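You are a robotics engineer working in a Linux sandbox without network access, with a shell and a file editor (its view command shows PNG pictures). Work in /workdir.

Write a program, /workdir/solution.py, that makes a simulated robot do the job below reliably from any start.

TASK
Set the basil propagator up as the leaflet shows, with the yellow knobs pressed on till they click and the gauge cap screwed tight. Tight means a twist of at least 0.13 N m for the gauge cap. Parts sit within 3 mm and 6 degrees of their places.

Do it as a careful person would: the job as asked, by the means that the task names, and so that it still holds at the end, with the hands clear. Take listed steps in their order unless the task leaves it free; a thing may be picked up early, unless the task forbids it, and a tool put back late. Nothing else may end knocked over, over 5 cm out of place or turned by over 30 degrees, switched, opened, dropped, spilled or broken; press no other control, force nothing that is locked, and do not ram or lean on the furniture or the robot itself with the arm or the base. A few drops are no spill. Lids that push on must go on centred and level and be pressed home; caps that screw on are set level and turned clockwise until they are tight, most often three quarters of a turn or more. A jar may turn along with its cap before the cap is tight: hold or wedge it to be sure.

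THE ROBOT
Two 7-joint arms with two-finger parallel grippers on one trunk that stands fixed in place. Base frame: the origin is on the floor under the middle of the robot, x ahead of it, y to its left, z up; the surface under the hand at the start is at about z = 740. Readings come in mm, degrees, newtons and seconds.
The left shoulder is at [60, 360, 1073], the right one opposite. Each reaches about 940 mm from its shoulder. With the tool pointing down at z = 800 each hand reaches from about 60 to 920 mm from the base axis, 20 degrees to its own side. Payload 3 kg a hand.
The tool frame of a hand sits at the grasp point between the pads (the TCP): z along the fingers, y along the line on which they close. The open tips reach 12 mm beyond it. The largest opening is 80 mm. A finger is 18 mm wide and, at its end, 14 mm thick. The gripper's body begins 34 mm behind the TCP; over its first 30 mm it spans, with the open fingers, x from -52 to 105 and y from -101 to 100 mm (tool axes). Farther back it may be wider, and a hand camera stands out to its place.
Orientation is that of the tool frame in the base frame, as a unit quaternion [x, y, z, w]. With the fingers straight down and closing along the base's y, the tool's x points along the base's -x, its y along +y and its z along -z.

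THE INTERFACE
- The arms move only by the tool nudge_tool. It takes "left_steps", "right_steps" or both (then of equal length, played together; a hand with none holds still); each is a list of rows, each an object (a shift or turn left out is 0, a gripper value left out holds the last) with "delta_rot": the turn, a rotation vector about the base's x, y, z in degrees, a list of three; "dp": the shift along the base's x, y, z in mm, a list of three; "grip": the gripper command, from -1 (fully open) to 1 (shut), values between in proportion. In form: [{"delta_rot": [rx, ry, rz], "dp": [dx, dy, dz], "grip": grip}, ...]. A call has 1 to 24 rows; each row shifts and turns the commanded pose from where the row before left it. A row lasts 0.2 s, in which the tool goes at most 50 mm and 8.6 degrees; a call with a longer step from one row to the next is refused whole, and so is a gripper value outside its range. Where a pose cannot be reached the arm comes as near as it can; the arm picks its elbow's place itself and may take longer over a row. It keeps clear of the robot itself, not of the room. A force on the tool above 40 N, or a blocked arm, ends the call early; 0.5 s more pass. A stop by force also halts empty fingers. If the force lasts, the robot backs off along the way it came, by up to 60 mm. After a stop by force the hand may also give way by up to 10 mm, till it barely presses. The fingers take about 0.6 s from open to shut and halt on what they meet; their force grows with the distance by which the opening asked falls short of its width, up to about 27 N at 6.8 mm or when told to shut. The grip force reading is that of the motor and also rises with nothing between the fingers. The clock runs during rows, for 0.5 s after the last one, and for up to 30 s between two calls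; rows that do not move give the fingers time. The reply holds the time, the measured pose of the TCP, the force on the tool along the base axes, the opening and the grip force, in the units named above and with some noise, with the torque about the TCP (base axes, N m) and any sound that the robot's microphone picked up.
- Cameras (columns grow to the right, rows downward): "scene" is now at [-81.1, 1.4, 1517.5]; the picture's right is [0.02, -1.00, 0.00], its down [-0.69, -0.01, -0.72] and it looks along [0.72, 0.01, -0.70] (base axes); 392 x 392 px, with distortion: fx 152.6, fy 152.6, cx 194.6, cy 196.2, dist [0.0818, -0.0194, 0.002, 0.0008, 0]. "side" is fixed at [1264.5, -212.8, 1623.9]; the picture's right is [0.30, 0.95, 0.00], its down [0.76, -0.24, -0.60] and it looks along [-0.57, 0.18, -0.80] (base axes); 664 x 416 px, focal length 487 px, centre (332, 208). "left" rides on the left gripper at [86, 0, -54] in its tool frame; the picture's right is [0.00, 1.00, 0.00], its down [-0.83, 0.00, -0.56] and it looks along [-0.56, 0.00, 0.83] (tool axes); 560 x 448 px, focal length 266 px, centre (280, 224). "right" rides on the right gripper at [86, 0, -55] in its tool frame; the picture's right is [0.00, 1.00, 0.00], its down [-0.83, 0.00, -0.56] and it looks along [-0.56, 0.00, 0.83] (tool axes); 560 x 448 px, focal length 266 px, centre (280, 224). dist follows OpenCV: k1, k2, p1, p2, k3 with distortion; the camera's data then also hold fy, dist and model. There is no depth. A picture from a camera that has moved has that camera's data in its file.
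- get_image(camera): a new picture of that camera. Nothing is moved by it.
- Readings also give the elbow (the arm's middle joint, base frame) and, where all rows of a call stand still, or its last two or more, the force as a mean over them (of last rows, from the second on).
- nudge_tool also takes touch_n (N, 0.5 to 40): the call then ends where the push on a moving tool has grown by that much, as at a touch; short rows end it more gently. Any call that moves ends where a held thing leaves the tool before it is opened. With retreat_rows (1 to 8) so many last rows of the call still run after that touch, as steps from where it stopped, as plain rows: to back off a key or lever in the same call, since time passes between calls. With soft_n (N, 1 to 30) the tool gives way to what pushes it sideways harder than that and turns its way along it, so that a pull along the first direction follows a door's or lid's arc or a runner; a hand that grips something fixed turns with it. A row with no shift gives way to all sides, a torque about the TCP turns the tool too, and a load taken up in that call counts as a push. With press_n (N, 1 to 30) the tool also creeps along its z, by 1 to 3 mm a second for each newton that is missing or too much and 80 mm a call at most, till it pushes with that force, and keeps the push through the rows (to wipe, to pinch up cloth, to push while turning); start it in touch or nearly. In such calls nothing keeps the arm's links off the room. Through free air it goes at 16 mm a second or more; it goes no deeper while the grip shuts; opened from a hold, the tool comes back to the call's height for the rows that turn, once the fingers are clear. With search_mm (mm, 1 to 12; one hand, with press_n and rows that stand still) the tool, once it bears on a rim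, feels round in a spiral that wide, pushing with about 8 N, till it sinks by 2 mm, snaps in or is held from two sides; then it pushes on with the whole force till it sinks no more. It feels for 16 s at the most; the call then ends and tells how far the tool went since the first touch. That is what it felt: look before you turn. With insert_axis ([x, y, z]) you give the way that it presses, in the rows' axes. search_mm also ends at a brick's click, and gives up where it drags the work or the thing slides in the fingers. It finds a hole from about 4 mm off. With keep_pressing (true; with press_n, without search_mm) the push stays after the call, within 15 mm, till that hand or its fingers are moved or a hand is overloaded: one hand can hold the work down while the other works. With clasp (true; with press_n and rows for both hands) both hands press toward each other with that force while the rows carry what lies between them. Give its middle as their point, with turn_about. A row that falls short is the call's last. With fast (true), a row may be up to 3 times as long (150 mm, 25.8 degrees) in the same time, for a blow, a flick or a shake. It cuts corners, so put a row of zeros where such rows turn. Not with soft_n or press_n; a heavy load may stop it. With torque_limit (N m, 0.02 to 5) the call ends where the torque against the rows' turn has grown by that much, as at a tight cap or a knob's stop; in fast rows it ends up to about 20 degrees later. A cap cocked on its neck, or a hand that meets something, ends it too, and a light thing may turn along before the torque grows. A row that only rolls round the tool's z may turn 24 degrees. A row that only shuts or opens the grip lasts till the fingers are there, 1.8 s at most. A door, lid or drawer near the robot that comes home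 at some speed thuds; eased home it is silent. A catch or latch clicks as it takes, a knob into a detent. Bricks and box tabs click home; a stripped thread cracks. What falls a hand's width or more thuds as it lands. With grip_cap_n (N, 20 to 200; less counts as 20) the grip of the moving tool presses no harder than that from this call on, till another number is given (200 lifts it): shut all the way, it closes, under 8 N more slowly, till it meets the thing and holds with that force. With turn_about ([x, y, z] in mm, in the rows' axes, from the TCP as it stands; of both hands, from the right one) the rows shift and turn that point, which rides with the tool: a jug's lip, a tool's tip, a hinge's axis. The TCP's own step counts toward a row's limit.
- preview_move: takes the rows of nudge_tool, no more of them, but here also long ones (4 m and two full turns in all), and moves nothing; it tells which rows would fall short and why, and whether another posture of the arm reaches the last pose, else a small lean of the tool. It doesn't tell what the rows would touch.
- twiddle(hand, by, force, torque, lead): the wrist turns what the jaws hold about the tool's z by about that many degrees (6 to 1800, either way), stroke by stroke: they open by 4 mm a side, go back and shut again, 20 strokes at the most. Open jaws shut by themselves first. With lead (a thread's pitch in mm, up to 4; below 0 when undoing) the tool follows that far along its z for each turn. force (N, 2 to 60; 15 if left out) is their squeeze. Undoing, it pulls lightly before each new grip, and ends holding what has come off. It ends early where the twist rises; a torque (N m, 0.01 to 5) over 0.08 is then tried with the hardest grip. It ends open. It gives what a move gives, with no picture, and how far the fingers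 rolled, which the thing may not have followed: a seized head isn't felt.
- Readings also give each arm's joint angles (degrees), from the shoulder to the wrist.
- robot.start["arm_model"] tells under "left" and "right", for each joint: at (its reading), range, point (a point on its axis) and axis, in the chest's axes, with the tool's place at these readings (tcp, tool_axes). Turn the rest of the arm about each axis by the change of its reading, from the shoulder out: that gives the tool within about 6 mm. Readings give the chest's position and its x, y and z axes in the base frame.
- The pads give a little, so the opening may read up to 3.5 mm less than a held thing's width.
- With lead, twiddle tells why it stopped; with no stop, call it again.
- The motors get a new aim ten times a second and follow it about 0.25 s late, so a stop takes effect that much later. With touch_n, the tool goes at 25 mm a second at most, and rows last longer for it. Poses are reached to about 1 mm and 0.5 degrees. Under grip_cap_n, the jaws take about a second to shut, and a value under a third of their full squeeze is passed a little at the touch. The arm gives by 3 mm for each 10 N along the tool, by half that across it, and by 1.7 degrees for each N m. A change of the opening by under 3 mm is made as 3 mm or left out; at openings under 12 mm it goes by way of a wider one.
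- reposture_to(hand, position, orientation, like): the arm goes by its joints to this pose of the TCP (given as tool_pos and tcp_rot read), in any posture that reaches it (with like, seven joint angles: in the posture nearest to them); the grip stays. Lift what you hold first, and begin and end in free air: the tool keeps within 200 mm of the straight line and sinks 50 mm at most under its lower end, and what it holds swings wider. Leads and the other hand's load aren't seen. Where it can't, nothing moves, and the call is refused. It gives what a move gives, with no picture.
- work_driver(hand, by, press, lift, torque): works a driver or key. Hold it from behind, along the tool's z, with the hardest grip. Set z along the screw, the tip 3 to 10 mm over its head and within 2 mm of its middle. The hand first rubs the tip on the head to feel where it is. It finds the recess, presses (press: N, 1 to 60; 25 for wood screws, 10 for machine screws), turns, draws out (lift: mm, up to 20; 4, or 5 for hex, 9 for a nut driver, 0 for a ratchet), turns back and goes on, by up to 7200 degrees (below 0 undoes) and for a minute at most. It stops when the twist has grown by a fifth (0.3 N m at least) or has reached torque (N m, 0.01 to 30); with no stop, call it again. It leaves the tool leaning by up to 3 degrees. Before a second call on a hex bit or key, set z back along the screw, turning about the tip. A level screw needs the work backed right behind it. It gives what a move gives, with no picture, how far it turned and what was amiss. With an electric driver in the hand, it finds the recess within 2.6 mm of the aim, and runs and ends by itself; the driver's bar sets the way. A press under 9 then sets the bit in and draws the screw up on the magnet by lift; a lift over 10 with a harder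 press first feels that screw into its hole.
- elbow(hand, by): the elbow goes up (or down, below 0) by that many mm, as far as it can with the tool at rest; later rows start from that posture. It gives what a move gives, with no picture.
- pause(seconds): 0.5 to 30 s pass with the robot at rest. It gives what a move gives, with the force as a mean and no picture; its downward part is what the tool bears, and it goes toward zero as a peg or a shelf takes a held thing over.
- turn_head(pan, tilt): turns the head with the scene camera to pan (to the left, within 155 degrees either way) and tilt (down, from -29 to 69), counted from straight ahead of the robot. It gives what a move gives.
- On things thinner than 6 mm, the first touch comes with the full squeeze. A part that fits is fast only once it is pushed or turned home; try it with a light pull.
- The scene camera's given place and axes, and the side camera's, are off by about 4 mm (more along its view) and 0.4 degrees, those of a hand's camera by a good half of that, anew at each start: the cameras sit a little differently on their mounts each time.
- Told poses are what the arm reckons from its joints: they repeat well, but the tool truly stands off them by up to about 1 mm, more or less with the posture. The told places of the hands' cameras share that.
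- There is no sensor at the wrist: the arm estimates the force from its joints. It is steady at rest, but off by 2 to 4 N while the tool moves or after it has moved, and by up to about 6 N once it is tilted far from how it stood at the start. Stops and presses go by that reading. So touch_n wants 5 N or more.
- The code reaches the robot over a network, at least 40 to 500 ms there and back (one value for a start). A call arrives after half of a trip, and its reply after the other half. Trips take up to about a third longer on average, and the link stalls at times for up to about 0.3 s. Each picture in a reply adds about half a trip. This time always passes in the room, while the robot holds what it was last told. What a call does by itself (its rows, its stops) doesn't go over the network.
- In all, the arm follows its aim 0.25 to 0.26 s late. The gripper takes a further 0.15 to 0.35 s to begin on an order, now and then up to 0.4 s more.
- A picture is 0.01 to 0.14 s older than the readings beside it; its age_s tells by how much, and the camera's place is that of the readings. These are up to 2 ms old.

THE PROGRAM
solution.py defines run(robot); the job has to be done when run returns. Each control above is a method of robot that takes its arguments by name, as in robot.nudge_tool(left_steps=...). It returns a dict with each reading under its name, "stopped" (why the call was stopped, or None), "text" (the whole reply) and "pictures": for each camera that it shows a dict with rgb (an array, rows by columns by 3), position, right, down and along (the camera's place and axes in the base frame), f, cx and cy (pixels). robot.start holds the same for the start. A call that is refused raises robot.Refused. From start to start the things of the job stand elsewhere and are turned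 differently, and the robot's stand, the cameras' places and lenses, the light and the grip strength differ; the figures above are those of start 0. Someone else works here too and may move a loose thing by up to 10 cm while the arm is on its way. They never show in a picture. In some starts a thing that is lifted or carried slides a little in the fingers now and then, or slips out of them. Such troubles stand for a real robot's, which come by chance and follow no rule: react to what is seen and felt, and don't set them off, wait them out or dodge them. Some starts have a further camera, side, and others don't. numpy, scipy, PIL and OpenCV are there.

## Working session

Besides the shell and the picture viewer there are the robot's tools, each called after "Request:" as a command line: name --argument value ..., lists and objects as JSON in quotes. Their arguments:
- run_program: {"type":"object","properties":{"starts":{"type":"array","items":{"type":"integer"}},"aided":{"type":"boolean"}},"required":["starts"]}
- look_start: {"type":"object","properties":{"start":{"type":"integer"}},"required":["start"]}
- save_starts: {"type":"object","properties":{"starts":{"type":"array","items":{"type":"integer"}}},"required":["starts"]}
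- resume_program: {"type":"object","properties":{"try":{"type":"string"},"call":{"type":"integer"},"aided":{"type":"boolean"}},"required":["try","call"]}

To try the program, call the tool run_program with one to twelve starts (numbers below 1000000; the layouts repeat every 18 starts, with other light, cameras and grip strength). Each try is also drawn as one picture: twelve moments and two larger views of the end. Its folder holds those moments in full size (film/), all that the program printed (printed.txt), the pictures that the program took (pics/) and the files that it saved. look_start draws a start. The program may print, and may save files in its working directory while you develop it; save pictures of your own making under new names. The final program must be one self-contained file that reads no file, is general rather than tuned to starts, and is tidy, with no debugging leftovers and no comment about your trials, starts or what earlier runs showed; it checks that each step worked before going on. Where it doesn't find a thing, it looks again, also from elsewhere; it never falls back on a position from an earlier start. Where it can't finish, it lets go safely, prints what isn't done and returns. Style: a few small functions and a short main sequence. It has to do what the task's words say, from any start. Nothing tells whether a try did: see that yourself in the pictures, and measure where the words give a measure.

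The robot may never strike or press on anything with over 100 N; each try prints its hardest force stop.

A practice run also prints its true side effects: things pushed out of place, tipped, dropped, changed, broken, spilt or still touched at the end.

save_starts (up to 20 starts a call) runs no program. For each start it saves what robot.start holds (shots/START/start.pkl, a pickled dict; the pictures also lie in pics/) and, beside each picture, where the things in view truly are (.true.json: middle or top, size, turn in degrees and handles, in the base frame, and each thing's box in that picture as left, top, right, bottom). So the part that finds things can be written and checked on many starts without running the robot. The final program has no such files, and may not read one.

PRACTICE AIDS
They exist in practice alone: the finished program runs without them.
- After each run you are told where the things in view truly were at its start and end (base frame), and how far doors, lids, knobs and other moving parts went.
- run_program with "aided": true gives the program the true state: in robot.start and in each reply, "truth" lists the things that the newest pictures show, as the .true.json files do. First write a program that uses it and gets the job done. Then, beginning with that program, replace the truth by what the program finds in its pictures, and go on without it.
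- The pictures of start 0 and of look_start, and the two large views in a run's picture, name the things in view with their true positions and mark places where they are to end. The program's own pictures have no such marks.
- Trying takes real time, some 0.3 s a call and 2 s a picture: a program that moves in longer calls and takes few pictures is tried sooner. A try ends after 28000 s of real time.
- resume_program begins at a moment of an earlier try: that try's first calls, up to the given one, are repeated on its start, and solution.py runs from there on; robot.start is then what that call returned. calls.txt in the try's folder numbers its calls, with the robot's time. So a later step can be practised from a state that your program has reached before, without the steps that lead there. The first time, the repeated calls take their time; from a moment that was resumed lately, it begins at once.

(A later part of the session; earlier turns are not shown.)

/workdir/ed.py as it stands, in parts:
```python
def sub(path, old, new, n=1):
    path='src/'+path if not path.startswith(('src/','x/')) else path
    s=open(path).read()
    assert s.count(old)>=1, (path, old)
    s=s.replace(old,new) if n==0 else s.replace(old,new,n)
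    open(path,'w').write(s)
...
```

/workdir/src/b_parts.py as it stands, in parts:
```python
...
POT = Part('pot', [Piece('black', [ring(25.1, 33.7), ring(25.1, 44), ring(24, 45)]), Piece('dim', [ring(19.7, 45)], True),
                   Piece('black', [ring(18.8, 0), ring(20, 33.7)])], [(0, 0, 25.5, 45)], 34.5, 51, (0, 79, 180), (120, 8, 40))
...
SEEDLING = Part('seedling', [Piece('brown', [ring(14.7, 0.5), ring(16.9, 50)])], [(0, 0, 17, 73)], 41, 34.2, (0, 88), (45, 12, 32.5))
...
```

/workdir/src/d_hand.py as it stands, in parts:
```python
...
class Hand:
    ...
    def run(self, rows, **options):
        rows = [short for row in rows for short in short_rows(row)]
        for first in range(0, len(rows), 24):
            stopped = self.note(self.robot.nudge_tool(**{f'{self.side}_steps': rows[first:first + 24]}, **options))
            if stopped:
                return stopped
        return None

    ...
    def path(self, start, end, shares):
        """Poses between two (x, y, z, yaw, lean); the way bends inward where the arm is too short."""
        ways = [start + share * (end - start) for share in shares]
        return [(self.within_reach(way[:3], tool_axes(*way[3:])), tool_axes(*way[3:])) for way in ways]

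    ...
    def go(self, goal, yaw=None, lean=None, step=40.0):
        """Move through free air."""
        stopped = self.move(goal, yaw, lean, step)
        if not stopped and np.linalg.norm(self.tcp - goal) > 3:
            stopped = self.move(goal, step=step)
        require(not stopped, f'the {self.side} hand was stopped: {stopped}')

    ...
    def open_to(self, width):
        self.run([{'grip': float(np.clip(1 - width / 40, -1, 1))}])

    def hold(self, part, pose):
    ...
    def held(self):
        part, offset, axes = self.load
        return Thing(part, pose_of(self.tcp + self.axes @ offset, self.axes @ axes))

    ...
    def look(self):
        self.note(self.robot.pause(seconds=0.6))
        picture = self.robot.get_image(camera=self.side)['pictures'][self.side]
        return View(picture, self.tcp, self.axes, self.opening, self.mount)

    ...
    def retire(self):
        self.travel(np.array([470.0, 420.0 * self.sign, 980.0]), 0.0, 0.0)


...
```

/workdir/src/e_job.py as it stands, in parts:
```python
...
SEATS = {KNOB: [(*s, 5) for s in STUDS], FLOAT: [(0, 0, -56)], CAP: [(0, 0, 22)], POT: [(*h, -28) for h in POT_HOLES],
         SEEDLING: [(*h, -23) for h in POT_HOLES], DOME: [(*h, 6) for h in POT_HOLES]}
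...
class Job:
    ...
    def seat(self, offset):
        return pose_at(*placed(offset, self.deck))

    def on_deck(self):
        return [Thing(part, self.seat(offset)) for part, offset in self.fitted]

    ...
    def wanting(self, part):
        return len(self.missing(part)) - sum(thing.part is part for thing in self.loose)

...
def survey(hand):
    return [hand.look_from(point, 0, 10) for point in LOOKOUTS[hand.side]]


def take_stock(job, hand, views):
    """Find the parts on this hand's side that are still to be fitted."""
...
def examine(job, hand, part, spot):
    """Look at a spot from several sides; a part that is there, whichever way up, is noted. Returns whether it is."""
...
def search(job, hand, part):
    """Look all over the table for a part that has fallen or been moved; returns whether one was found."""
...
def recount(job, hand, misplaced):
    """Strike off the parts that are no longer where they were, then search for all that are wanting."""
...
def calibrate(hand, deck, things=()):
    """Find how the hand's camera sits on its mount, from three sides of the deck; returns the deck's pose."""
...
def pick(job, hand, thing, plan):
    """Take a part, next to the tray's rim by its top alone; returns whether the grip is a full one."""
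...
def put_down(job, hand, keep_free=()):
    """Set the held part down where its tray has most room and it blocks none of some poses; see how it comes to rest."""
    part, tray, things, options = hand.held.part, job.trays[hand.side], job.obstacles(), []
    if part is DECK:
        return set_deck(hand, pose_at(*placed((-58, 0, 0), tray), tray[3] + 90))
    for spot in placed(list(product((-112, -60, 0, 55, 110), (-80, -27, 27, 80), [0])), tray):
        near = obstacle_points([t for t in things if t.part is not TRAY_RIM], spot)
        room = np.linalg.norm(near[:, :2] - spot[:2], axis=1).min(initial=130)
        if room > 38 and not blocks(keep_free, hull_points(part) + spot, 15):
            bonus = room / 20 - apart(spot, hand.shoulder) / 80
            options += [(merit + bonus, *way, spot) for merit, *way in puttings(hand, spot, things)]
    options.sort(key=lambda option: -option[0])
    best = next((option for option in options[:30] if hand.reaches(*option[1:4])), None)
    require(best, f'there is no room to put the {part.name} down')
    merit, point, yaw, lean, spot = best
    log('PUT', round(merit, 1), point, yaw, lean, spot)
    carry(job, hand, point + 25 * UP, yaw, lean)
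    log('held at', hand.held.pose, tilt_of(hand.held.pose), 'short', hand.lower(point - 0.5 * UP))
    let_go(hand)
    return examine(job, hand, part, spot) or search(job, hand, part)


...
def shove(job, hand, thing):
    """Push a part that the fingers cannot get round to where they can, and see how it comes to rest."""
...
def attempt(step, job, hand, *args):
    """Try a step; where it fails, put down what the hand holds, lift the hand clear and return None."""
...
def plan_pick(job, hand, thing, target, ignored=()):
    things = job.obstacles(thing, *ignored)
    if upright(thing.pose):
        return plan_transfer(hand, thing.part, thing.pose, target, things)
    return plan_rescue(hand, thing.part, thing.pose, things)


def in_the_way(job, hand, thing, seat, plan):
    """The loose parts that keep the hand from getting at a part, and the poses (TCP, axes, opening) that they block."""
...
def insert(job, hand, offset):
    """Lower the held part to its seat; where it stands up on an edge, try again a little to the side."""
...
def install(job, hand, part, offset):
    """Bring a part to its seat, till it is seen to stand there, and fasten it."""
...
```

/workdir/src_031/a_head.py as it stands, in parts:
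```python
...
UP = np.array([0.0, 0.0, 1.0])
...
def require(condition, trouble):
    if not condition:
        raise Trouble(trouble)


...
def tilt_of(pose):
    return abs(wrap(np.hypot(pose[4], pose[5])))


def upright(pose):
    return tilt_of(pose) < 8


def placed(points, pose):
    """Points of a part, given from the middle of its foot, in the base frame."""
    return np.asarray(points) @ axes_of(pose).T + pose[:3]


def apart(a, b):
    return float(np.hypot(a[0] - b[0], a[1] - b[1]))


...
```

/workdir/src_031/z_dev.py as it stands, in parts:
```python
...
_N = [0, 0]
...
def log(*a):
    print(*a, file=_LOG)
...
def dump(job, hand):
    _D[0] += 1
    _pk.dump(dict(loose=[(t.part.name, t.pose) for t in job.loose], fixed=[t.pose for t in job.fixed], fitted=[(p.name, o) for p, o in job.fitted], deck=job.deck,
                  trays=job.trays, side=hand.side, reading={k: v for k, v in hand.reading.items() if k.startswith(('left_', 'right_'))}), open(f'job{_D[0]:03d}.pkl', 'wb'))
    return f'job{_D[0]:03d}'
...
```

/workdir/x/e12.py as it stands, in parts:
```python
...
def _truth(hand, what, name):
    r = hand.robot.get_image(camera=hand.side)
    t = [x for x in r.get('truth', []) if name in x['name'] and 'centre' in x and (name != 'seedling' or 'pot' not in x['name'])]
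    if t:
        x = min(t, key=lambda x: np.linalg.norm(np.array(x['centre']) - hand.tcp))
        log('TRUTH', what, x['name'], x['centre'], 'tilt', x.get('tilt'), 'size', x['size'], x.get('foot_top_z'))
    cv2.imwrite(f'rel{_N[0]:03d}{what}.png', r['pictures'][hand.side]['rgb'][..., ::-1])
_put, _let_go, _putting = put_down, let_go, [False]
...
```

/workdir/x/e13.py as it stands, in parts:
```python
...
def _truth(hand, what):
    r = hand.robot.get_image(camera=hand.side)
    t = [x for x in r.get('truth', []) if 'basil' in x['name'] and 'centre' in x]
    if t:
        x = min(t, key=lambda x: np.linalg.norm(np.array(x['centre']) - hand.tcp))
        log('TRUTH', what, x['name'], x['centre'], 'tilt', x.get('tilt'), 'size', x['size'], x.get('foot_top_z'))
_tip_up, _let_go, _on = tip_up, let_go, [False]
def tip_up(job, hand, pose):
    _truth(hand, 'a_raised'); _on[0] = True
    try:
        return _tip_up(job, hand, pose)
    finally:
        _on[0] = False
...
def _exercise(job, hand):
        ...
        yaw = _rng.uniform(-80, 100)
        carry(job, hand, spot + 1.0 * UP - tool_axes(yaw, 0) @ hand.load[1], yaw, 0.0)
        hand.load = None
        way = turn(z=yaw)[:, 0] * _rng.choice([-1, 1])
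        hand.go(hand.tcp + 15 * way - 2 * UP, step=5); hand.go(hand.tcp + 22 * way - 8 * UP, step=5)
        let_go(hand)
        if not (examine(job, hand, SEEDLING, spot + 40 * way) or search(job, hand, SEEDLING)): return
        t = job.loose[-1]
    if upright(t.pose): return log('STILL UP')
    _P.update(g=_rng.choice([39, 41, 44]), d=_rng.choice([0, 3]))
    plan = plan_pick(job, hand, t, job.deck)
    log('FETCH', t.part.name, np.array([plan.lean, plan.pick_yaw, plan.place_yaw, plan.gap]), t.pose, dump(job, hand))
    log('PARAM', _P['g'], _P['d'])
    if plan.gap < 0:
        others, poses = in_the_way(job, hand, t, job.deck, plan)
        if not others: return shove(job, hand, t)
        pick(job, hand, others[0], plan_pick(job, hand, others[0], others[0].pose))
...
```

```bash
cd /workdir; sed -n 270,312p runs/031_start265/log.txt | cut -c1-170; sed -n 1343,1352p runs/031_start265/log.txt | cut -c1-170
```

```text
#172 275.5 nudge r n4 {'touch_n': 6} [696.9, -262.1, 790.6] F [-0.2, -0.2, 0.9] Tz -0.05 w 60.0 
cramped False short 0.10073380003825605
#173 276.6 nudge r n1  [696.9, -262.2, 790.8] F [-0.2, -0.2, 0.9] Tz -0.05 w 47.9 
held 47.9 12.0
#174 278.2 nudge r n5  [697.2, -261.9, 902.8] F [-0.2, 0.3, -0.1] Tz -0.07 w 47.9 
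#175 280.1 nudge r n7  [666.6, -105.6, 902.6] F [1.6, -0.6, 0.9] Tz 0.09 w 47.9 
#176 280.9 nudge r n1  [666.6, -107.0, 902.7] F [1.6, -1.2, 0.7] Tz 0.04 w 47.9 
  look 41 right tcp [ 666.7 -107.1  902.7] yaw 3 lean -6 w 47.9
  fit pot v[41] -> [ 666.1 -106.9  858.1    2.5   -1.2   -0. ] d [-0.9  0.3 -1.9  0.  -0.8 -0. ] m 0.33 
  fit pot v[41] -> [ 665.9 -107.   855.6    2.5   -0.5    0.2] d [-1.2  0.3  0.5  0.  -0.   0.2] m 0.81 
  fit pot v[41] -> [ 665.8 -107.   852.5    2.5   -0.6    2.9] d [-1.2  0.3  1.5  0.  -0.1  2.9] m 0.50 
  fit pot v[41] -> [ 666.7 -107.1  848.1    2.5    0.1    1.3] d [-0.3  0.2  1.1  0.   0.5  1.3] m 0.21 
  fit pot v[41] -> [ 667.1 -107.2  843.2    2.5   -0.8    0.6] d [ 0.   0.   0.2  0.  -0.4  0.6] m 0.19 
in hand [ 1.2  0.3 -0.4] [-0.   0.2] 0.81
#179 283.4 nudge r n3  [666.9, -106.2, 868.1] F [0.3, 0.1, -0.3] Tz 0.02 w 47.9 
  look 42 right tcp [ 667.1 -106.3  867.1] yaw 3 lean -6 w 47.9
  fit pot v[42] -> [ 665.3 -106.1  826.6    2.5   -1.3   -0.4] d [-2.   0.2  1.2  0.  -0.9 -0.4] m 0.26 
  fit pot v[42] -> [ 665.9 -106.1  820.     2.5   -0.3    0.5] d [-1.4  0.3 -0.5  0.   0.2  0.5] m 0.81 
  fit pot v[42] -> [ 666.  -106.1  816.8    2.5   -0.4    3. ] d [-1.3  0.3  0.4  0.   0.1  3. ] m 0.53 
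  fit pot v[42] -> [ 667.2 -105.6  813.8    2.5    1.     0.1] d [-0.1  0.7  1.4  0.   1.4  0.1] m 0.26 
  fit pot v[42] -> [ 667.  -105.4  806.7    2.5    0.7    6. ] d [-0.2  1.  -1.8  0.   1.2  6. ] m 0.28 
in hand [1.3 0.3 0.6] [0.2 0.5] 0.81
  fit deck v[41, 42] -> [626.3 -53.5 800.   89.7   0.    0. ] d [-0.2 -0.2  0.  -0.   0.   0. ] m 0.81 
#182 285.8 nudge r n2  [666.8, -106.9, 854.5] F [-0.1, -0.6, 0.4] Tz 0.01 w 47.9 
#183 289.4 nudge r n15 {'touch_n': 6} [666.8, -107.5, 820.0] F [0.5, -0.8, 2.1] Tz -0.05 w 47.9 
short [-0.1 -0.8  1.3]
#184 290.2 nudge r n1  [666.7, -107.6, 820.1] F [-1.2, 0.3, 0.7] Tz -0.06 w 58.7 stopped in row 1 (right hand): the force on the tool passed its limit at 40 N (the readin
#185 292.4 nudge r n8  [666.9, -107.3, 909.5] F [0.2, -0.2, -0.1] Tz -0.11 w 48.8 
#186 293.1 nudge r n1  [666.6, -107.3, 910.6] F [1.0, -0.2, 0.2] Tz -0.02 w 48.8 
  look 43 right tcp [ 666.6 -107.3  910.6] yaw 3 lean -6 w 48.8
  fit deck v[43] -> [626.9 -54.1 800.   89.7   0.    0. ] d [ 0.5 -0.6  0.  -0.   0.   0. ] m 0.78 
  fit pot v[43] -> [ 669.9 -107.1  772.     0.     0.     0. ] d [2.3 0.3 0.  0.  0.  0. ] m 0.16 
NOT SEATED None
#189 296.7 nudge r n8  [574.8, -249.4, 1001.8] F [0.7, 1.2, -0.6] Tz -0.07 w 48.8 
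  look 44 right tcp [ 574.9 -249.2 1001.8] yaw 0 lean 10 w 48.8
#192 300.0 nudge r n7  [653.3, -380.0, 960.8] F [0.3, 0.4, 0.3] Tz 0.04 w 48.8 
  look 45 right tcp [ 653.5 -380.4  961.7] yaw 0 lean 10 w 48.8
  fit dome v[44, 45] -> [ 600.3 -417.6  743.9    0.     0.     0. ] d [-0.1  0.2  0.   0.   0.   0. ] m 0.95 
  fit dome v[44, 45] -> [ 677.9 -427.3  744.     0.     0.     0. ] d [-0.1  0.1  0.   0.   0.   0. ] m 0.93 
  fit seedling v[44, 45] -> [ 687.7 -343.1  744.4    0.     0.     0. ] d [-0.2 -0.   0.   0.   0.   0. ] m 0.86 
  fit seedling v[44, 45] -> [ 610.6 -333.5  744.1    0.     0.     0. ] d [-0.2  0.   0.   0.   0.   0. ] m 0.85 
  fit seedling v[44, 45] -> [ 765.4 -352.5  744.3    0.     0.     0. ] d [0.1 0.  0.  0.  0.  0. ] m 0.79 
  fit dome v[44, 45] -> [ 754.5 -436.6  744.6    0.     0.     0. ] d [-0.3  0.1  0.   0.   0.   0. ] m 0.83 
PUT 32.7 [ 839.2 -337.4  797.9] 11.670822849561457 0.0 [ 839.1 -337.3  744. ]
#1015 1636.1 nudge r n4  [839.1, -337.3, 896.7] F [0.1, -0.4, 1.1] Tz 0.03 w 33.4 heard: thud
#1016 1637.3 nudge r n3  [839.1, -337.5, 897.1] F [0.0, 1.1, 0.7] Tz 0.0 w 33.4 
#1017 1638.4 nudge r n3  [839.8, -337.1, 822.3] F [-0.5, 0.9, 1.4] Tz 0.09 w 33.4 
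#1018 1640.6 nudge r n10 {'touch_n': 6} [838.9, -338.2, 809.2] F [-0.4, 0.3, -0.2] Tz 0.09 w 33.4 stopped in row 8 (right hand): the force on the tool changed by as much 
held at [ 839.5 -336.7  768.    11.8    0.5    0.4] 0.6627962634860296 short 11.782242190463762
#1019 1641.7 nudge r n1  [839.0, -337.3, 809.2] F [-1.0, -0.1, 0.6] Tz 0.06 w 44.5 
#1020 1644.1 nudge r n9  [839.3, -336.7, 909.6] F [-0.7, 0.5, 0.7] Tz 0.0 w 44.5 
#1021 1646.0 nudge r n7  [810.0, -328.9, 910.3] F [-0.8, 0.3, -0.5] Tz 0.09 w 44.5 
  look 209 right tcp [ 809.9 -328.5  910.2] yaw -18 lean 10 w 44.5
```

```bash
cd /workdir; grep -n '^#184' runs/031_start265/log.txt | cut -c60-600; sed -n 313,380p runs/031_start265/log.txt | grep -v '  fit' | cut -c1-170 | head -50; python3 dv.py 031_start265 3 1 41 42 43r 44r 45r 46r
```

```text
0.3, 0.7] Tz -0.06 w 58.7 stopped in row 1 (right hand): the force on the tool passed its limit at 40 N (the readings are from after the stop); the commanded pose is now the measured one
#195 303.4 nudge r n7  [574.5, -250.1, 1002.0] F [-0.2, 1.0, 0.4] Tz 0.01 w 48.8 
  look 46 right tcp [ 574.6 -249.8 1002. ] yaw 0 lean 10 w 48.8
  locate pot v[46] floor 744.0 [981.4 127.  767.1   0.   -1.6 -75.3] 0.45 tilt 75 low 749.0
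  locate pot v[46] floor 805.0 [600.  -83.7 821.6   0.   72.2 -46.9] 0.33 tilt 86 low 798.9
#198 308.5 nudge r n7  [653.5, -379.8, 960.9] F [0.3, 0.2, -0.2] Tz 0.03 w 48.8 
  look 47 right tcp [ 653.4 -379.8  960.8] yaw 0 lean 10 w 48.8
  locate pot v[47] floor 744.0 [942.2 -40.9 766.5  -0.   79.6  14.1] 0.35 tilt 81 low 747.1
  locate pot v[47] floor 805.0 [ 719.2 -179.8  820.4   -0.   -74.4  -11.3] 0.29 tilt 75 low 802.2
#201 313.7 nudge r n9  [590.6, -184.5, 992.2] F [0.7, -0.6, -1.5] Tz -0.01 w 48.8 
  look 48 right tcp [ 590.8 -184.9  992.2] yaw 0 lean 10 w 48.8
  locate pot v[48] floor 744.0 [983.3 146.5 764.7   0.   49.3 -57.9] 0.37 tilt 76 low 746.5
  locate pot v[48] floor 805.0 [602.   23.6 822.    0.   82.2 -45.7] 0.35 tilt 94 low 794.0
#204 318.5 nudge r n6  [560.7, -53.2, 991.7] F [0.7, 0.2, -1.7] Tz -0.05 w 48.8 
  look 49 right tcp [560.9 -53.5 991.8] yaw 0 lean 10 w 48.8
  locate pot v[49] floor 744.0 [948.5 -56.5 763.    0.   76.4 -12.2] 0.46 tilt 77 low 744.7
  locate pot v[49] floor 805.0 [557.5 -16.9 799.5   0.   -7.4   9.7] 0.35 tilt 12 low 795.5
#207 323.9 nudge r n9  [761.0, -114.1, 991.9] F [-1.0, 0.1, -0.6] Tz -0.03 w 48.8 
  look 50 right tcp [ 761.  -114.2  992. ] yaw 0 lean 10 w 48.8
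  locate pot v[50] floor 744.0 [963.8 -30.7 789.    0.   -0.1 179.2] 0.51 tilt 179 low 743.7
  locate pot v[50] floor 805.0 [749.3  15.8 830.9 178.9  -0.7 -99.4] 0.44 tilt 99 low 798.9
#210 329.7 nudge r n11  [591.3, 76.1, 991.5] F [0.0, -0.3, -0.9] Tz -0.05 w 48.8 
  look 51 right tcp [591.4  76.  991.5] yaw 0 lean 10 w 48.8
  locate pot v[51] floor 744.0 [959.7  57.9 765.5   0.   66.1  39.8] 0.52 tilt 77 low 747.1
  locate pot v[51] floor 805.0 [ 599.4 -130.3  822.6    0.   -82.   -44. ] 0.35 tilt 93 low 795.3
FETCH pot [ 0.  97.1  2.6 13.2] [ 775.5 -271.1  743.     0.     0.     0. ] job004
#213 334.7 nudge r n1  [591.3, 76.0, 991.5] F [0.2, 0.7, -1.0] Tz -0.05 w 59.9 heard: thud
#214 338.6 nudge r n17  [775.5, -271.5, 909.6] F [0.3, -1.0, -1.1] Tz -0.03 w 59.9 
  look 52 right tcp [ 775.5 -271.2  910. ] yaw 7 lean 0 w 59.9
#217 344.5 nudge r n20  [775.7, -271.2, 909.8] F [0.3, 0.1, 0.7] Tz -0.11 w 59.9 
#218 345.8 nudge r n4  [775.4, -270.9, 833.1] F [-0.5, 0.2, -0.1] Tz -0.07 w 59.9 
  look 53 right tcp [ 775.1 -270.9  833.5] yaw 97 lean 0 w 59.9
#221 348.7 nudge r n5  [774.8, -271.0, 807.9] F [0.1, -0.4, -0.6] Tz 0.01 w 59.9 
#222 350.2 nudge r n4 {'touch_n': 6} [775.0, -271.4, 789.8] F [-0.2, -0.5, 0.6] Tz -0.1 w 59.9 
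cramped False short 0.06207683166519473
#223 351.3 nudge r n1  [775.1, -271.5, 790.0] F [-0.2, -0.3, 0.8] Tz -0.11 w 47.9 
held 47.9 12.3
#224 352.9 nudge r n5  [774.4, -270.8, 901.7] F [0.0, -0.1, -0.3] Tz -0.02 w 47.9 
#225 357.7 nudge r n21  [667.2, -107.8, 901.9] F [1.2, -0.9, -1.8] Tz -0.05 w 47.9 
#226 358.4 nudge r n1  [667.3, -107.1, 901.4] F [0.4, -0.2, -1.1] Tz -0.04 w 47.9 
  look 54 right tcp [ 667.4 -107.2  901.6] yaw 3 lean 0 w 47.9
in hand [ 1.1  0.5 -0.9] [-0.2  0.3] 0.78
#229 360.9 nudge r n3  [667.7, -107.6, 866.6] F [0.5, 0.3, 0.4] Tz 0.05 w 47.9 
  look 55 right tcp [ 667.7 -107.7  866.7] yaw 3 lean 0 w 47.9
in hand [ 1.5  0.2 -0.7] [-0.3  0.7] 0.77
#232 363.3 nudge r n2  [666.8, -106.9, 854.5] F [0.9, 0.0, -0.6] Tz 0.04 w 47.9 
#233 364.1 nudge r n1  [666.9, -108.3, 855.7] F [0.9, -1.4, 0.4] Tz 0.01 w 47.9 
#234 364.8 nudge r n1  [666.8, -107.3, 855.6] F [0.0, -1.8, -0.1] Tz -0.03 w 47.9 
#235 368.4 nudge r n15 {'touch_n': 6} [666.8, -107.9, 819.2] F [-1.4, -0.8, 1.3] Tz 0.05 w 47.9 
short [-0.2 -0.4  0.1]
#236 369.6 nudge r n1  [666.8, -107.5, 819.1] F [-0.2, 1.0, 3.5] Tz 0.06 w 58.7 
```

View /workdir/v/m.png

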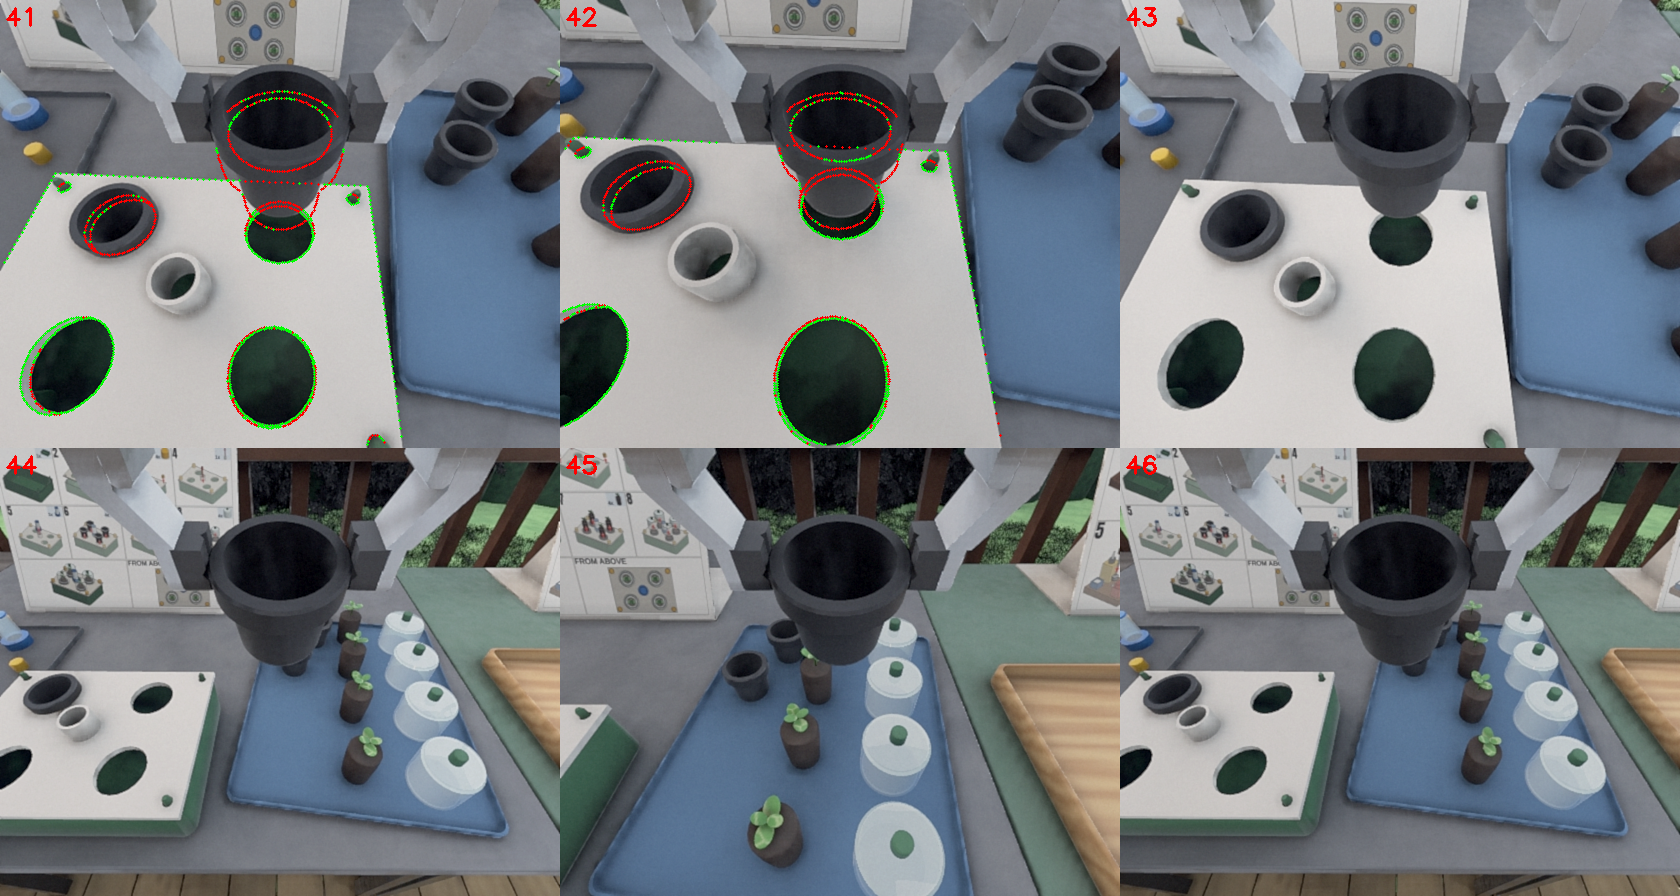

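```bash
cd /workdir; cat > /tmp/p2.py <<'EOF'
import sys; sys.path.insert(0,'/workdir')
from ed import *
sub('d_hand.py',"""        self.run([{'grip': float(np.clip(1 - width / 40, -1, 1))}])
""","""        \"\"\"Move the fingers; a stop by force takes the order back, so it is given again.\"\"\"
        rows = [{'grip': float(np.clip(1 - width / 40, -1, 1))}]
        require(any(not self.run(rows) for _ in range(4)), f'the {self.side} fingers are blocked')
""")
sub('e_job.py',"product((-112, -60, 0, 55, 110), (-80, -27, 27, 80), [0])","product((-115, -70, -25, 20, 65, 110), (-90, -45, 0, 45, 90), [0])")
EOF
python3 /tmp/p2.py
cat > x/e14.py <<'EOF'
# practice harness: lays seedlings down on purpose and stands them up again
CAP_MIN = 42
_rng = np.random.default_rng()
def _truth(hand, what):
    r = hand.robot.get_image(camera=hand.side)
    t = [x for x in r.get('truth', []) if 'basil' in x['name'] and 'centre' in x]
    if t:
        x = min(t, key=lambda x: np.linalg.norm(np.array(x['centre']) - hand.tcp))
        log('TRUTH', what, x['name'], x['centre'], 'tilt', x.get('tilt'), 'size', x['size'], x.get('foot_top_z'))
    cv2.imwrite(f'rel{_N[0]:03d}{what}.png', r['pictures'][hand.side]['rgb'][..., ::-1])
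_let_go, _carry, _on = let_go, carry, [False]
def carry(job, hand, *a):
    _carry(job, hand, *a)
    if _on[0]:
        log('EXPECT', round(tilt_of(hand.held.pose)))
        hand.look(); _truth(hand, 'b_turned')
def let_go(hand):
    if _on[0]: _truth(hand, 'c_down')
    _let_go(hand)
    if _on[0]: _truth(hand, 'd_up')
    _on[0] = False
def _exercise(job, hand):
    _on[0] = False
    ts = [t for t in job.loose if t.part is SEEDLING]
    require(ts, 'none')
    t = min(ts[::-1], key=lambda t: upright(t.pose))
    if upright(t.pose):
        plan = plan_pick(job, hand, t, t.pose)
        pick(job, hand, t, plan)
        for _ in range(60):
            spot = placed((_rng.uniform(-90, 50), _rng.uniform(20, 70), 0), job.trays['right'])
            if all(apart(spot, x.pose) > 85 for x in job.loose): break
        else:
            return put_down(job, hand)
        yaw = _rng.uniform(-70, 120)
        carry(job, hand, spot + 100 * UP, yaw, 0.0)
        hand.go(spot + 80 * UP, yaw, -42.0 if _rng.random() < 0.7 else 28.0)
        hand.load = None
        let_go(hand)
        if not (examine(job, hand, SEEDLING, spot) or search(job, hand, SEEDLING)): return
        t = job.loose[-1]
    if upright(t.pose): return log('STILL UP')
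    g = _rng.choice([8, 12, 17])
    SEEDLING.fallen = (45, g, 32.5 + 0.088 * (g - 12))
    plan = plan_pick(job, hand, t, job.deck)
    log('FETCH', t.part.name, np.array([plan.lean, plan.pick_yaw, plan.place_yaw, plan.gap]), t.pose, dump(job, hand))
    log('PARAM', g)
    others, poses = in_the_way(job, hand, t, job.deck, plan)
    if others:
        pick(job, hand, others[0], plan_pick(job, hand, others[0], others[0].pose))
        return put_down(job, hand, poses)
    if plan.gap < -3:
        return shove(job, hand, t)
    pick(job, hand, t, plan)
    _truth(hand, 'a_raised'); _on[0] = True
    put_down(job, hand)
def fit_parts(job, hand):
    if hand is job.left:
        return hand.retire()
    job.deck = calibrate(hand, job.deck, job.on_deck())
    take_stock(job, hand, survey(hand))
    for offset in sorted(SEATS[POT], key=lambda o: -apart(job.seat(o), hand.shoulder)):
        install(job, hand, POT, offset)
    for offset in sorted(SEATS[SEEDLING], key=lambda o: -apart(job.seat(o), hand.shoulder))[:3]:
        install(job, hand, SEEDLING, offset)
    for _ in range(60):
        attempt(_exercise, job, hand)
        if job.wanting(SEEDLING) > 0: recount(job, hand, [])
EOF
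./build.sh x/e14.py
```

```text
(no output)
```

Request:
run_program --starts '[268,269,270,271,272,273,274,275]' --aided true

```text
start 268: the program ran to its end; ended at 3398 s after 2027 calls; force stops 0; side effects: herb plug3 is still touched; picture: runs/032_start268/film.png
truly, at the start (base frame, mm): propagator tank middle [791.0, -49.0, 778.0], turned -16.0 degrees; planting deck middle [684.0, 241.0, 758.0], turned -87.0 degrees; level float middle [861.0, 300.0, 796.0], turned -87.0 degrees; seedling pot middle [609.0, -272.0, 766.0], turned -91.0 degrees; basil seedling middle [607.0, -354.0, 780.0], turned 179.0 degrees; clear dome middle [605.0, -439.0, 776.0], turned -91.0 degrees; seedling pot middle [686.0, -274.0, 766.0], turned -91.0 degrees; basil seedling middle [685.0, -356.0, 780.0], turned -146.0 degrees; clear dome middle [683.0, -441.0, 776.0], turned -91.0 degrees; seedling pot middle [764.0, -275.0, 766.0], turned -91.0 degrees; basil seedling middle [763.0, -357.0, 780.0], turned -111.0 degrees; clear dome middle [761.0, -442.0, 776.0], turned -91.0 degrees; seedling pot middle [842.0, -277.0, 766.0], turned -91.0 degrees; basil seedling middle [841.0, -359.0, 780.0], turned -76.0 degrees; clear dome middle [839.0, -444.0, 776.0], turned -91.0 degrees; locking knob middle [828.0, 370.0, 751.0], turned -85.0 degrees
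truly, at the end (base frame, mm): propagator tank middle [633.0, -43.0, 778.0], turned 90.0 degrees; planting deck middle [633.0, -44.0, 814.0], turned -90.0 degrees; level float middle [861.0, 300.0, 796.0], turned -87.0 degrees; seedling pot middle [675.0, -96.0, 794.0], turned -58.0 degrees; basil seedling middle [675.0, 8.0, 811.0], turned -150.0 degrees; clear dome middle [605.0, -440.0, 776.0], turned -91.0 degrees; seedling pot middle [593.0, -98.0, 794.0], turned -142.0 degrees; basil seedling middle [675.0, -97.0, 811.0], turned -123.0 degrees; clear dome middle [683.0, -441.0, 776.0], turned -91.0 degrees; seedling pot middle [593.0, 10.0, 794.0], turned -162.0 degrees; basil seedling middle [593.0, 8.0, 811.0], turned -76.0 degrees; clear dome middle [761.0, -443.0, 776.0], turned -91.0 degrees; seedling pot middle [675.0, 9.0, 794.0], turned -95.0 degrees; basil seedling middle [717.0, -258.0, 771.0], turned 159.0 degrees; clear dome middle [839.0, -444.0, 776.0], turned -91.0 degrees; locking knob middle [828.0, 370.0, 751.0], turned -85.0 degrees
CRASH TimeoutError: practice time is up

start 269: the program ran to its end; ended at 3377 s after 2491 calls; force stops 0; side effects: herb plug3 broken; picture: runs/032_start269/film.png
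truly, at the start (base frame, mm): propagator tank middle [782.0, -51.0, 778.0], turned 4.0 degrees; planting deck middle [667.0, 248.0, 758.0], turned -88.0 degrees; level float middle [845.0, 303.0, 796.0], turned -88.0 degrees; seedling pot middle [616.0, -267.0, 766.0], turned -92.0 degrees; basil seedling middle [614.0, -349.0, 780.0], turned 178.0 degrees; clear dome middle [611.0, -434.0, 776.0], turned -92.0 degrees; seedling pot middle [694.0, -270.0, 766.0], turned -92.0 degrees; basil seedling middle [692.0, -351.0, 780.0], turned -147.0 degrees; clear dome middle [689.0, -436.0, 776.0], turned -92.0 degrees; seedling pot middle [772.0, -272.0, 766.0], turned -92.0 degrees; basil seedling middle [770.0, -354.0, 780.0], turned -112.0 degrees; clear dome middle [767.0, -439.0, 776.0], turned -92.0 degrees; seedling pot middle [850.0, -274.0, 766.0], turned -92.0 degrees; basil seedling middle [847.0, -356.0, 780.0], turned -77.0 degrees; clear dome middle [845.0, -441.0, 776.0], turned -92.0 degrees; locking knob middle [870.0, 355.0, 751.0], turned 137.0 degrees
truly, at the end (base frame, mm): propagator tank middle [642.0, -38.0, 778.0], turned 90.0 degrees; planting deck middle [643.0, -38.0, 814.0], turned -90.0 degrees; level float middle [845.0, 303.0, 796.0], turned -88.0 degrees; seedling pot middle [684.0, -91.0, 794.0], turned -47.0 degrees; basil seedling middle [684.0, -91.0, 811.0], turned -160.0 degrees; clear dome middle [611.0, -434.0, 776.0], turned -92.0 degrees; seedling pot middle [602.0, -92.0, 794.0], turned -143.0 degrees; basil seedling middle [685.0, 15.0, 811.0], turned -117.0 degrees; clear dome middle [844.0, -270.0, 776.0], turned -88.0 degrees; seedling pot middle [603.0, 14.0, 794.0], turned -164.0 degrees; basil seedling middle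 [602.0, 14.0, 811.0], turned -78.0 degrees; clear dome middle [767.0, -439.0, 776.0], turned -92.0 degrees; seedling pot middle [683.0, 16.0, 794.0], turned -97.0 degrees; basil seedling middle [623.0, -275.0, 780.0], turned -108.0 degrees; clear dome middle [845.0, -441.0, 776.0], turned -92.0 degrees; locking knob middle [870.0, 355.0, 751.0], turned 137.0 degrees
Trouble: the seedling does not stay in the fingers.
Trouble: the seedling does not stay in the fingers.
Trouble: the seedling does not stay in the fingers.
Trouble: the seedling does not stay in the fingers.
Trouble: the seedling does not stay in the fingers.
Trouble: the seedling does not stay in the fingers.
Trouble: the seedling does not stay in the fingers.
Trouble: the seedling does not stay in the fingers.
Trouble: the seedling does not stay in the fingers.
Trouble: the seedling does not stay in the fingers.
Trouble: the seedling does not stay in the fingers.
Trouble: the seedling does not stay in the fingers.
Trouble: the seedling does not stay in the fingers.
CRASH TimeoutError: practice time is up

start 270: the program ran to its end; ended at 3059 s after 1951 calls; force stops 0; side effects: herb plug3 is still touched; picture: runs/032_start270/film.png
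truly, at the start (base frame, mm): propagator tank middle [698.0, -28.0, 778.0], turned -175.0 degrees; planting deck middle [670.0, 291.0, 758.0], turned -90.0 degrees; level float middle [850.0, 341.0, 796.0], turned -90.0 degrees; seedling pot middle [633.0, -224.0, 766.0], turned -89.0 degrees; basil seedling middle [635.0, -306.0, 780.0], turned -179.0 degrees; clear dome middle [637.0, -391.0, 776.0], turned -89.0 degrees; seedling pot middle [711.0, -223.0, 766.0], turned -89.0 degrees; basil seedling middle [713.0, -305.0, 780.0], turned -144.0 degrees; clear dome middle [715.0, -390.0, 776.0], turned -89.0 degrees; seedling pot middle [789.0, -221.0, 766.0], turned -89.0 degrees; basil seedling middle [791.0, -303.0, 780.0], turned -109.0 degrees; clear dome middle [792.0, -388.0, 776.0], turned -89.0 degrees; seedling pot middle [867.0, -219.0, 766.0], turned -89.0 degrees; basil seedling middle [869.0, -301.0, 780.0], turned -74.0 degrees; clear dome middle [870.0, -386.0, 776.0], turned -89.0 degrees; locking knob middle [813.0, 418.0, 751.0], turned -135.0 degrees
truly, at the end (base frame, mm): propagator tank middle [649.0, 4.0, 778.0], turned -91.0 degrees; planting deck middle [648.0, 5.0, 814.0], turned -91.0 degrees; level float middle [850.0, 341.0, 796.0], turned -90.0 degrees; seedling pot middle [691.0, 57.0, 794.0], turned -19.0 degrees; basil seedling middle [689.0, -47.0, 811.0], turned -159.0 degrees; clear dome middle [636.0, -391.0, 776.0], turned -89.0 degrees; seedling pot middle [688.0, -46.0, 794.0], turned -105.0 degrees; basil seedling middle [608.0, 61.0, 811.0], turned -112.0 degrees; clear dome middle [814.0, -214.0, 776.0], turned -86.0 degrees; seedling pot middle [607.0, 60.0, 794.0], turned -162.0 degrees; basil seedling middle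 [690.0, 58.0, 811.0], turned -80.0 degrees; clear dome middle [792.0, -388.0, 776.0], turned -89.0 degrees; seedling pot middle [606.0, -47.0, 794.0], turned -104.0 degrees; basil seedling middle [629.0, -256.0, 772.0], turned 50.0 degrees; clear dome middle [870.0, -386.0, 776.0], turned -89.0 degrees; locking knob middle [813.0, 418.0, 751.0], turned -135.0 degrees
Trouble: the pot is not where it was seen.
CRASH TimeoutError: practice time is up

start 271: the program ran to its end; ended at 3415 s after 2098 calls; force stops 0; side effects: none; picture: runs/032_start271/film.png
truly, at the start (base frame, mm): propagator tank middle [761.0, -55.0, 778.0], turned -9.0 degrees; planting deck middle [649.0, 241.0, 758.0], turned -88.0 degrees; level float middle [827.0, 298.0, 796.0], turned -88.0 degrees; seedling pot middle [630.0, -281.0, 766.0], turned -90.0 degrees; basil seedling middle [630.0, -363.0, 780.0], turned -180.0 degrees; clear dome middle [631.0, -448.0, 776.0], turned -90.0 degrees; seedling pot middle [708.0, -281.0, 766.0], turned -90.0 degrees; basil seedling middle [708.0, -363.0, 780.0], turned -145.0 degrees; clear dome middle [709.0, -448.0, 776.0], turned -90.0 degrees; seedling pot middle [786.0, -281.0, 766.0], turned -90.0 degrees; basil seedling middle [786.0, -363.0, 780.0], turned -110.0 degrees; clear dome middle [787.0, -448.0, 776.0], turned -90.0 degrees; seedling pot middle [864.0, -281.0, 766.0], turned -90.0 degrees; basil seedling middle [864.0, -363.0, 780.0], turned -75.0 degrees; clear dome middle [865.0, -448.0, 776.0], turned -90.0 degrees; locking knob middle [804.0, 356.0, 751.0], turned 156.0 degrees
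truly, at the end (base frame, mm): propagator tank middle [629.0, -45.0, 778.0], turned 90.0 degrees; planting deck middle [630.0, -46.0, 814.0], turned -90.0 degrees; level float middle [827.0, 298.0, 796.0], turned -88.0 degrees; seedling pot middle [671.0, 8.0, 794.0], turned -14.0 degrees; basil seedling middle [589.0, 7.0, 811.0], turned -145.0 degrees; clear dome middle [766.0, -276.0, 776.0], turned -85.0 degrees; seedling pot middle [672.0, -99.0, 794.0], turned -163.0 degrees; basil seedling middle [671.0, 9.0, 811.0], turned -114.0 degrees; clear dome middle [631.0, -276.0, 776.0], turned -84.0 degrees; seedling pot middle [589.0, 8.0, 794.0], turned -109.0 degrees; basil seedling middle [672.0, -99.0, 811.0], turned -87.0 degrees; clear dome middle [787.0, -448.0, 776.0], turned -90.0 degrees; seedling pot middle [590.0, -99.0, 794.0], turned -49.0 degrees; basil seedling middle [683.0, -288.0, 761.0], turned -174.0 degrees; clear dome middle [865.0, -448.0, 776.0], turned -90.0 degrees; locking knob middle [804.0, 356.0, 751.0], turned 156.0 degrees
Trouble: the pot is not where it was seen.
CRASH TimeoutError: practice time is up

start 272: the program ran to its end; ended at 3003 s after 1774 calls; force stops 0; side effects: none; picture: runs/032_start272/film.png
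truly, at the start (base frame, mm): propagator tank middle [726.0, -75.0, 778.0], turned -168.0 degrees; planting deck middle [663.0, 237.0, 758.0], turned -89.0 degrees; level float middle [842.0, 289.0, 796.0], turned -89.0 degrees; seedling pot middle [623.0, -261.0, 766.0], turned -93.0 degrees; basil seedling middle [619.0, -343.0, 780.0], turned 177.0 degrees; clear dome middle [615.0, -428.0, 776.0], turned -93.0 degrees; seedling pot middle [701.0, -265.0, 766.0], turned -93.0 degrees; basil seedling middle [697.0, -347.0, 780.0], turned -148.0 degrees; clear dome middle [693.0, -432.0, 776.0], turned -93.0 degrees; seedling pot middle [779.0, -268.0, 766.0], turned -93.0 degrees; basil seedling middle [775.0, -350.0, 780.0], turned -113.0 degrees; clear dome middle [771.0, -435.0, 776.0], turned -93.0 degrees; seedling pot middle [857.0, -272.0, 766.0], turned -93.0 degrees; basil seedling middle [853.0, -354.0, 780.0], turned -78.0 degrees; clear dome middle [849.0, -439.0, 776.0], turned -93.0 degrees; locking knob middle [784.0, 329.0, 751.0], turned -179.0 degrees
truly, at the end (base frame, mm): propagator tank middle [641.0, -48.0, 778.0], turned -90.0 degrees; planting deck middle [641.0, -48.0, 814.0], turned -90.0 degrees; level float middle [842.0, 289.0, 796.0], turned -89.0 degrees; seedling pot middle [683.0, 6.0, 794.0], turned -15.0 degrees; basil seedling middle [681.0, -100.0, 811.0], turned -162.0 degrees; clear dome middle [615.0, -428.0, 776.0], turned -93.0 degrees; seedling pot middle [681.0, -100.0, 794.0], turned -99.0 degrees; basil seedling middle [601.0, 5.0, 811.0], turned -116.0 degrees; clear dome middle [693.0, -431.0, 776.0], turned -93.0 degrees; seedling pot middle [599.0, -100.0, 794.0], turned -144.0 degrees; basil seedling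 middle [714.0, -281.0, 780.0], turned -72.0 degrees; clear dome middle [851.0, -265.0, 776.0], turned -89.0 degrees; seedling pot middle [600.0, 6.0, 794.0], turned -125.0 degrees; basil seedling middle [683.0, 5.0, 811.0], turned -48.0 degrees; clear dome middle [849.0, -439.0, 776.0], turned -93.0 degrees; locking knob middle [784.0, 329.0, 751.0], turned -179.0 degrees
Trouble: the seedling is not seen in the fingers.
CRASH TimeoutError: practice time is up

start 273: the program ran to its end; ended at 3353 s after 1867 calls; force stops 0; side effects: none; picture: runs/032_start273/film.png
truly, at the start (base frame, mm): propagator tank middle [770.0, -13.0, 778.0], turned -90.0 degrees; planting deck middle [669.0, 292.0, 758.0], turned -92.0 degrees; level float middle [851.0, 334.0, 796.0], turned -92.0 degrees; seedling pot middle [597.0, -222.0, 766.0], turned -87.0 degrees; basil seedling middle [601.0, -303.0, 780.0], turned -177.0 degrees; clear dome middle [606.0, -388.0, 776.0], turned -87.0 degrees; seedling pot middle [675.0, -218.0, 766.0], turned -87.0 degrees; basil seedling middle [679.0, -299.0, 780.0], turned -142.0 degrees; clear dome middle [684.0, -384.0, 776.0], turned -87.0 degrees; seedling pot middle [753.0, -214.0, 766.0], turned -87.0 degrees; basil seedling middle [757.0, -295.0, 780.0], turned -107.0 degrees; clear dome middle [761.0, -380.0, 776.0], turned -87.0 degrees; seedling pot middle [831.0, -210.0, 766.0], turned -87.0 degrees; basil seedling middle [835.0, -291.0, 780.0], turned -72.0 degrees; clear dome middle [839.0, -376.0, 776.0], turned -87.0 degrees; locking knob middle [800.0, 410.0, 751.0], turned -170.0 degrees
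truly, at the end (base frame, mm): propagator tank middle [625.0, 5.0, 778.0], turned -90.0 degrees; planting deck middle [624.0, 6.0, 814.0], turned -90.0 degrees; level float middle [851.0, 334.0, 796.0], turned -92.0 degrees; seedling pot middle [666.0, -47.0, 794.0], turned -55.0 degrees; basil seedling middle [666.0, -46.0, 811.0], turned -156.0 degrees; clear dome middle [609.0, -396.0, 776.0], turned -88.0 degrees; seedling pot middle [582.0, -47.0, 794.0], turned -129.0 degrees; basil seedling middle [583.0, 59.0, 811.0], turned -108.0 degrees; clear dome middle [823.0, -205.0, 776.0], turned -84.0 degrees; seedling pot middle [583.0, 59.0, 794.0], turned -103.0 degrees; basil seedling middle [791.0, -320.0, 761.0], turned 57.0 degrees; clear dome middle [761.0, -380.0, 776.0], turned -87.0 degrees; seedling pot middle [664.0, 60.0, 794.0], turned -94.0 degrees; basil seedling middle [664.0, 59.0, 811.0], turned -43.0 degrees; clear dome middle [839.0, -376.0, 776.0], turned -87.0 degrees; locking knob middle [800.0, 410.0, 751.0], turned -170.0 degrees
Trouble: the seedling is not seen in the fingers.
CRASH TimeoutError: practice time is up

start 274: the program ran to its end; ended at 3267 s after 1741 calls; force stops 0; side effects: herb plug2 is still touched; picture: runs/032_start274/film.png
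truly, at the start (base frame, mm): propagator tank middle [745.0, -21.0, 778.0], turned -85.0 degrees; planting deck middle [646.0, 290.0, 758.0], turned 86.0 degrees; level float middle [840.0, 344.0, 796.0], turned -92.0 degrees; seedling pot middle [586.0, -224.0, 766.0], turned -89.0 degrees; basil seedling middle [588.0, -306.0, 780.0], turned -179.0 degrees; clear dome middle [589.0, -391.0, 776.0], turned -89.0 degrees; seedling pot middle [664.0, -223.0, 766.0], turned -89.0 degrees; basil seedling middle [666.0, -305.0, 780.0], turned -144.0 degrees; clear dome middle [667.0, -390.0, 776.0], turned -89.0 degrees; seedling pot middle [742.0, -222.0, 766.0], turned -89.0 degrees; basil seedling middle [744.0, -304.0, 780.0], turned -109.0 degrees; clear dome middle [745.0, -389.0, 776.0], turned -89.0 degrees; seedling pot middle [820.0, -220.0, 766.0], turned -89.0 degrees; basil seedling middle [822.0, -302.0, 780.0], turned -74.0 degrees; clear dome middle [823.0, -387.0, 776.0], turned -89.0 degrees; locking knob middle [774.0, 300.0, 751.0], turned 13.0 degrees
truly, at the end (base frame, mm): propagator tank middle [609.0, 11.0, 778.0], turned -90.0 degrees; planting deck middle [610.0, 10.0, 814.0], turned 90.0 degrees; level float middle [840.0, 344.0, 796.0], turned -92.0 degrees; seedling pot middle [651.0, -43.0, 794.0], turned -46.0 degrees; basil seedling middle [652.0, -42.0, 811.0], turned -157.0 degrees; clear dome middle [589.0, -391.0, 776.0], turned -89.0 degrees; seedling pot middle [569.0, -43.0, 794.0], turned -130.0 degrees; basil seedling middle [568.0, 62.0, 811.0], turned -109.0 degrees; clear dome middle [588.0, -221.0, 776.0], turned -81.0 degrees; seedling pot middle [569.0, 62.0, 794.0], turned -100.0 degrees; basil seedling middle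 [759.0, -210.0, 762.0], turned -150.0 degrees; clear dome middle [745.0, -389.0, 776.0], turned -89.0 degrees; seedling pot middle [650.0, 63.0, 794.0], turned -92.0 degrees; basil seedling middle [650.0, 62.0, 811.0], turned -43.0 degrees; clear dome middle [823.0, -387.0, 776.0], turned -89.0 degrees; locking knob middle [774.0, 300.0, 751.0], turned 13.0 degrees
Trouble: the seedling is not seen in the fingers.
CRASH TimeoutError: practice time is up

start 275: the program ran to its end; ended at 3095 s after 2183 calls; force stops 0; side effects: herb plug0 is still touched; picture: runs/032_start275/film.png
truly, at the start (base frame, mm): propagator tank middle [779.0, -46.0, 778.0], turned -70.0 degrees; planting deck middle [667.0, 253.0, 758.0], turned -89.0 degrees; level float middle [846.0, 306.0, 796.0], turned -89.0 degrees; seedling pot middle [611.0, -274.0, 766.0], turned -86.0 degrees; basil seedling middle [618.0, -355.0, 780.0], turned -176.0 degrees; clear dome middle [624.0, -440.0, 776.0], turned -86.0 degrees; seedling pot middle [689.0, -268.0, 766.0], turned -86.0 degrees; basil seedling middle [695.0, -349.0, 780.0], turned -141.0 degrees; clear dome middle [702.0, -434.0, 776.0], turned -86.0 degrees; seedling pot middle [767.0, -261.0, 766.0], turned -86.0 degrees; basil seedling middle [773.0, -343.0, 780.0], turned -106.0 degrees; clear dome middle [780.0, -428.0, 776.0], turned -86.0 degrees; seedling pot middle [845.0, -255.0, 766.0], turned -86.0 degrees; basil seedling middle [851.0, -337.0, 780.0], turned -71.0 degrees; clear dome middle [858.0, -422.0, 776.0], turned -86.0 degrees; locking knob middle [874.0, 260.0, 751.0], turned 114.0 degrees
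truly, at the end (base frame, mm): propagator tank middle [639.0, -33.0, 778.0], turned -90.0 degrees; planting deck middle [640.0, -32.0, 814.0], turned -90.0 degrees; level float middle [846.0, 306.0, 796.0], turned -89.0 degrees; seedling pot middle [681.0, -84.0, 794.0], turned -51.0 degrees; basil seedling middle [741.0, -301.0, 780.0], turned 139.0 degrees; clear dome middle [624.0, -440.0, 776.0], turned -86.0 degrees; seedling pot middle [598.0, 21.0, 794.0], turned -99.0 degrees; basil seedling middle [599.0, 22.0, 811.0], turned -106.0 degrees; clear dome middle [702.0, -434.0, 776.0], turned -86.0 degrees; seedling pot middle [598.0, -85.0, 794.0], turned -137.0 degrees; basil seedling middle [681.0, -83.0, 811.0], turned -83.0 degrees; clear dome middle [780.0, -428.0, 776.0], turned -86.0 degrees; seedling pot middle [680.0, 23.0, 794.0], turned -104.0 degrees; basil seedling middle [681.0, 23.0, 811.0], turned -41.0 degrees; clear dome middle [858.0, -422.0, 776.0], turned -86.0 degrees; locking knob middle [832.0, 353.0, 751.0], turned -48.0 degrees
Trouble: the seedling does not stay in the fingers.
Trouble: the seedling does not stay in the fingers.
Trouble: the seedling does not stay in the fingers.
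Trouble: the seedling does not stay in the fingers.
Trouble: the seedling does not stay in the fingers.
Trouble: the seedling does not stay in the fingers.
Trouble: the seedling does not stay in the fingers.
CRASH TimeoutError: practice time is up
```

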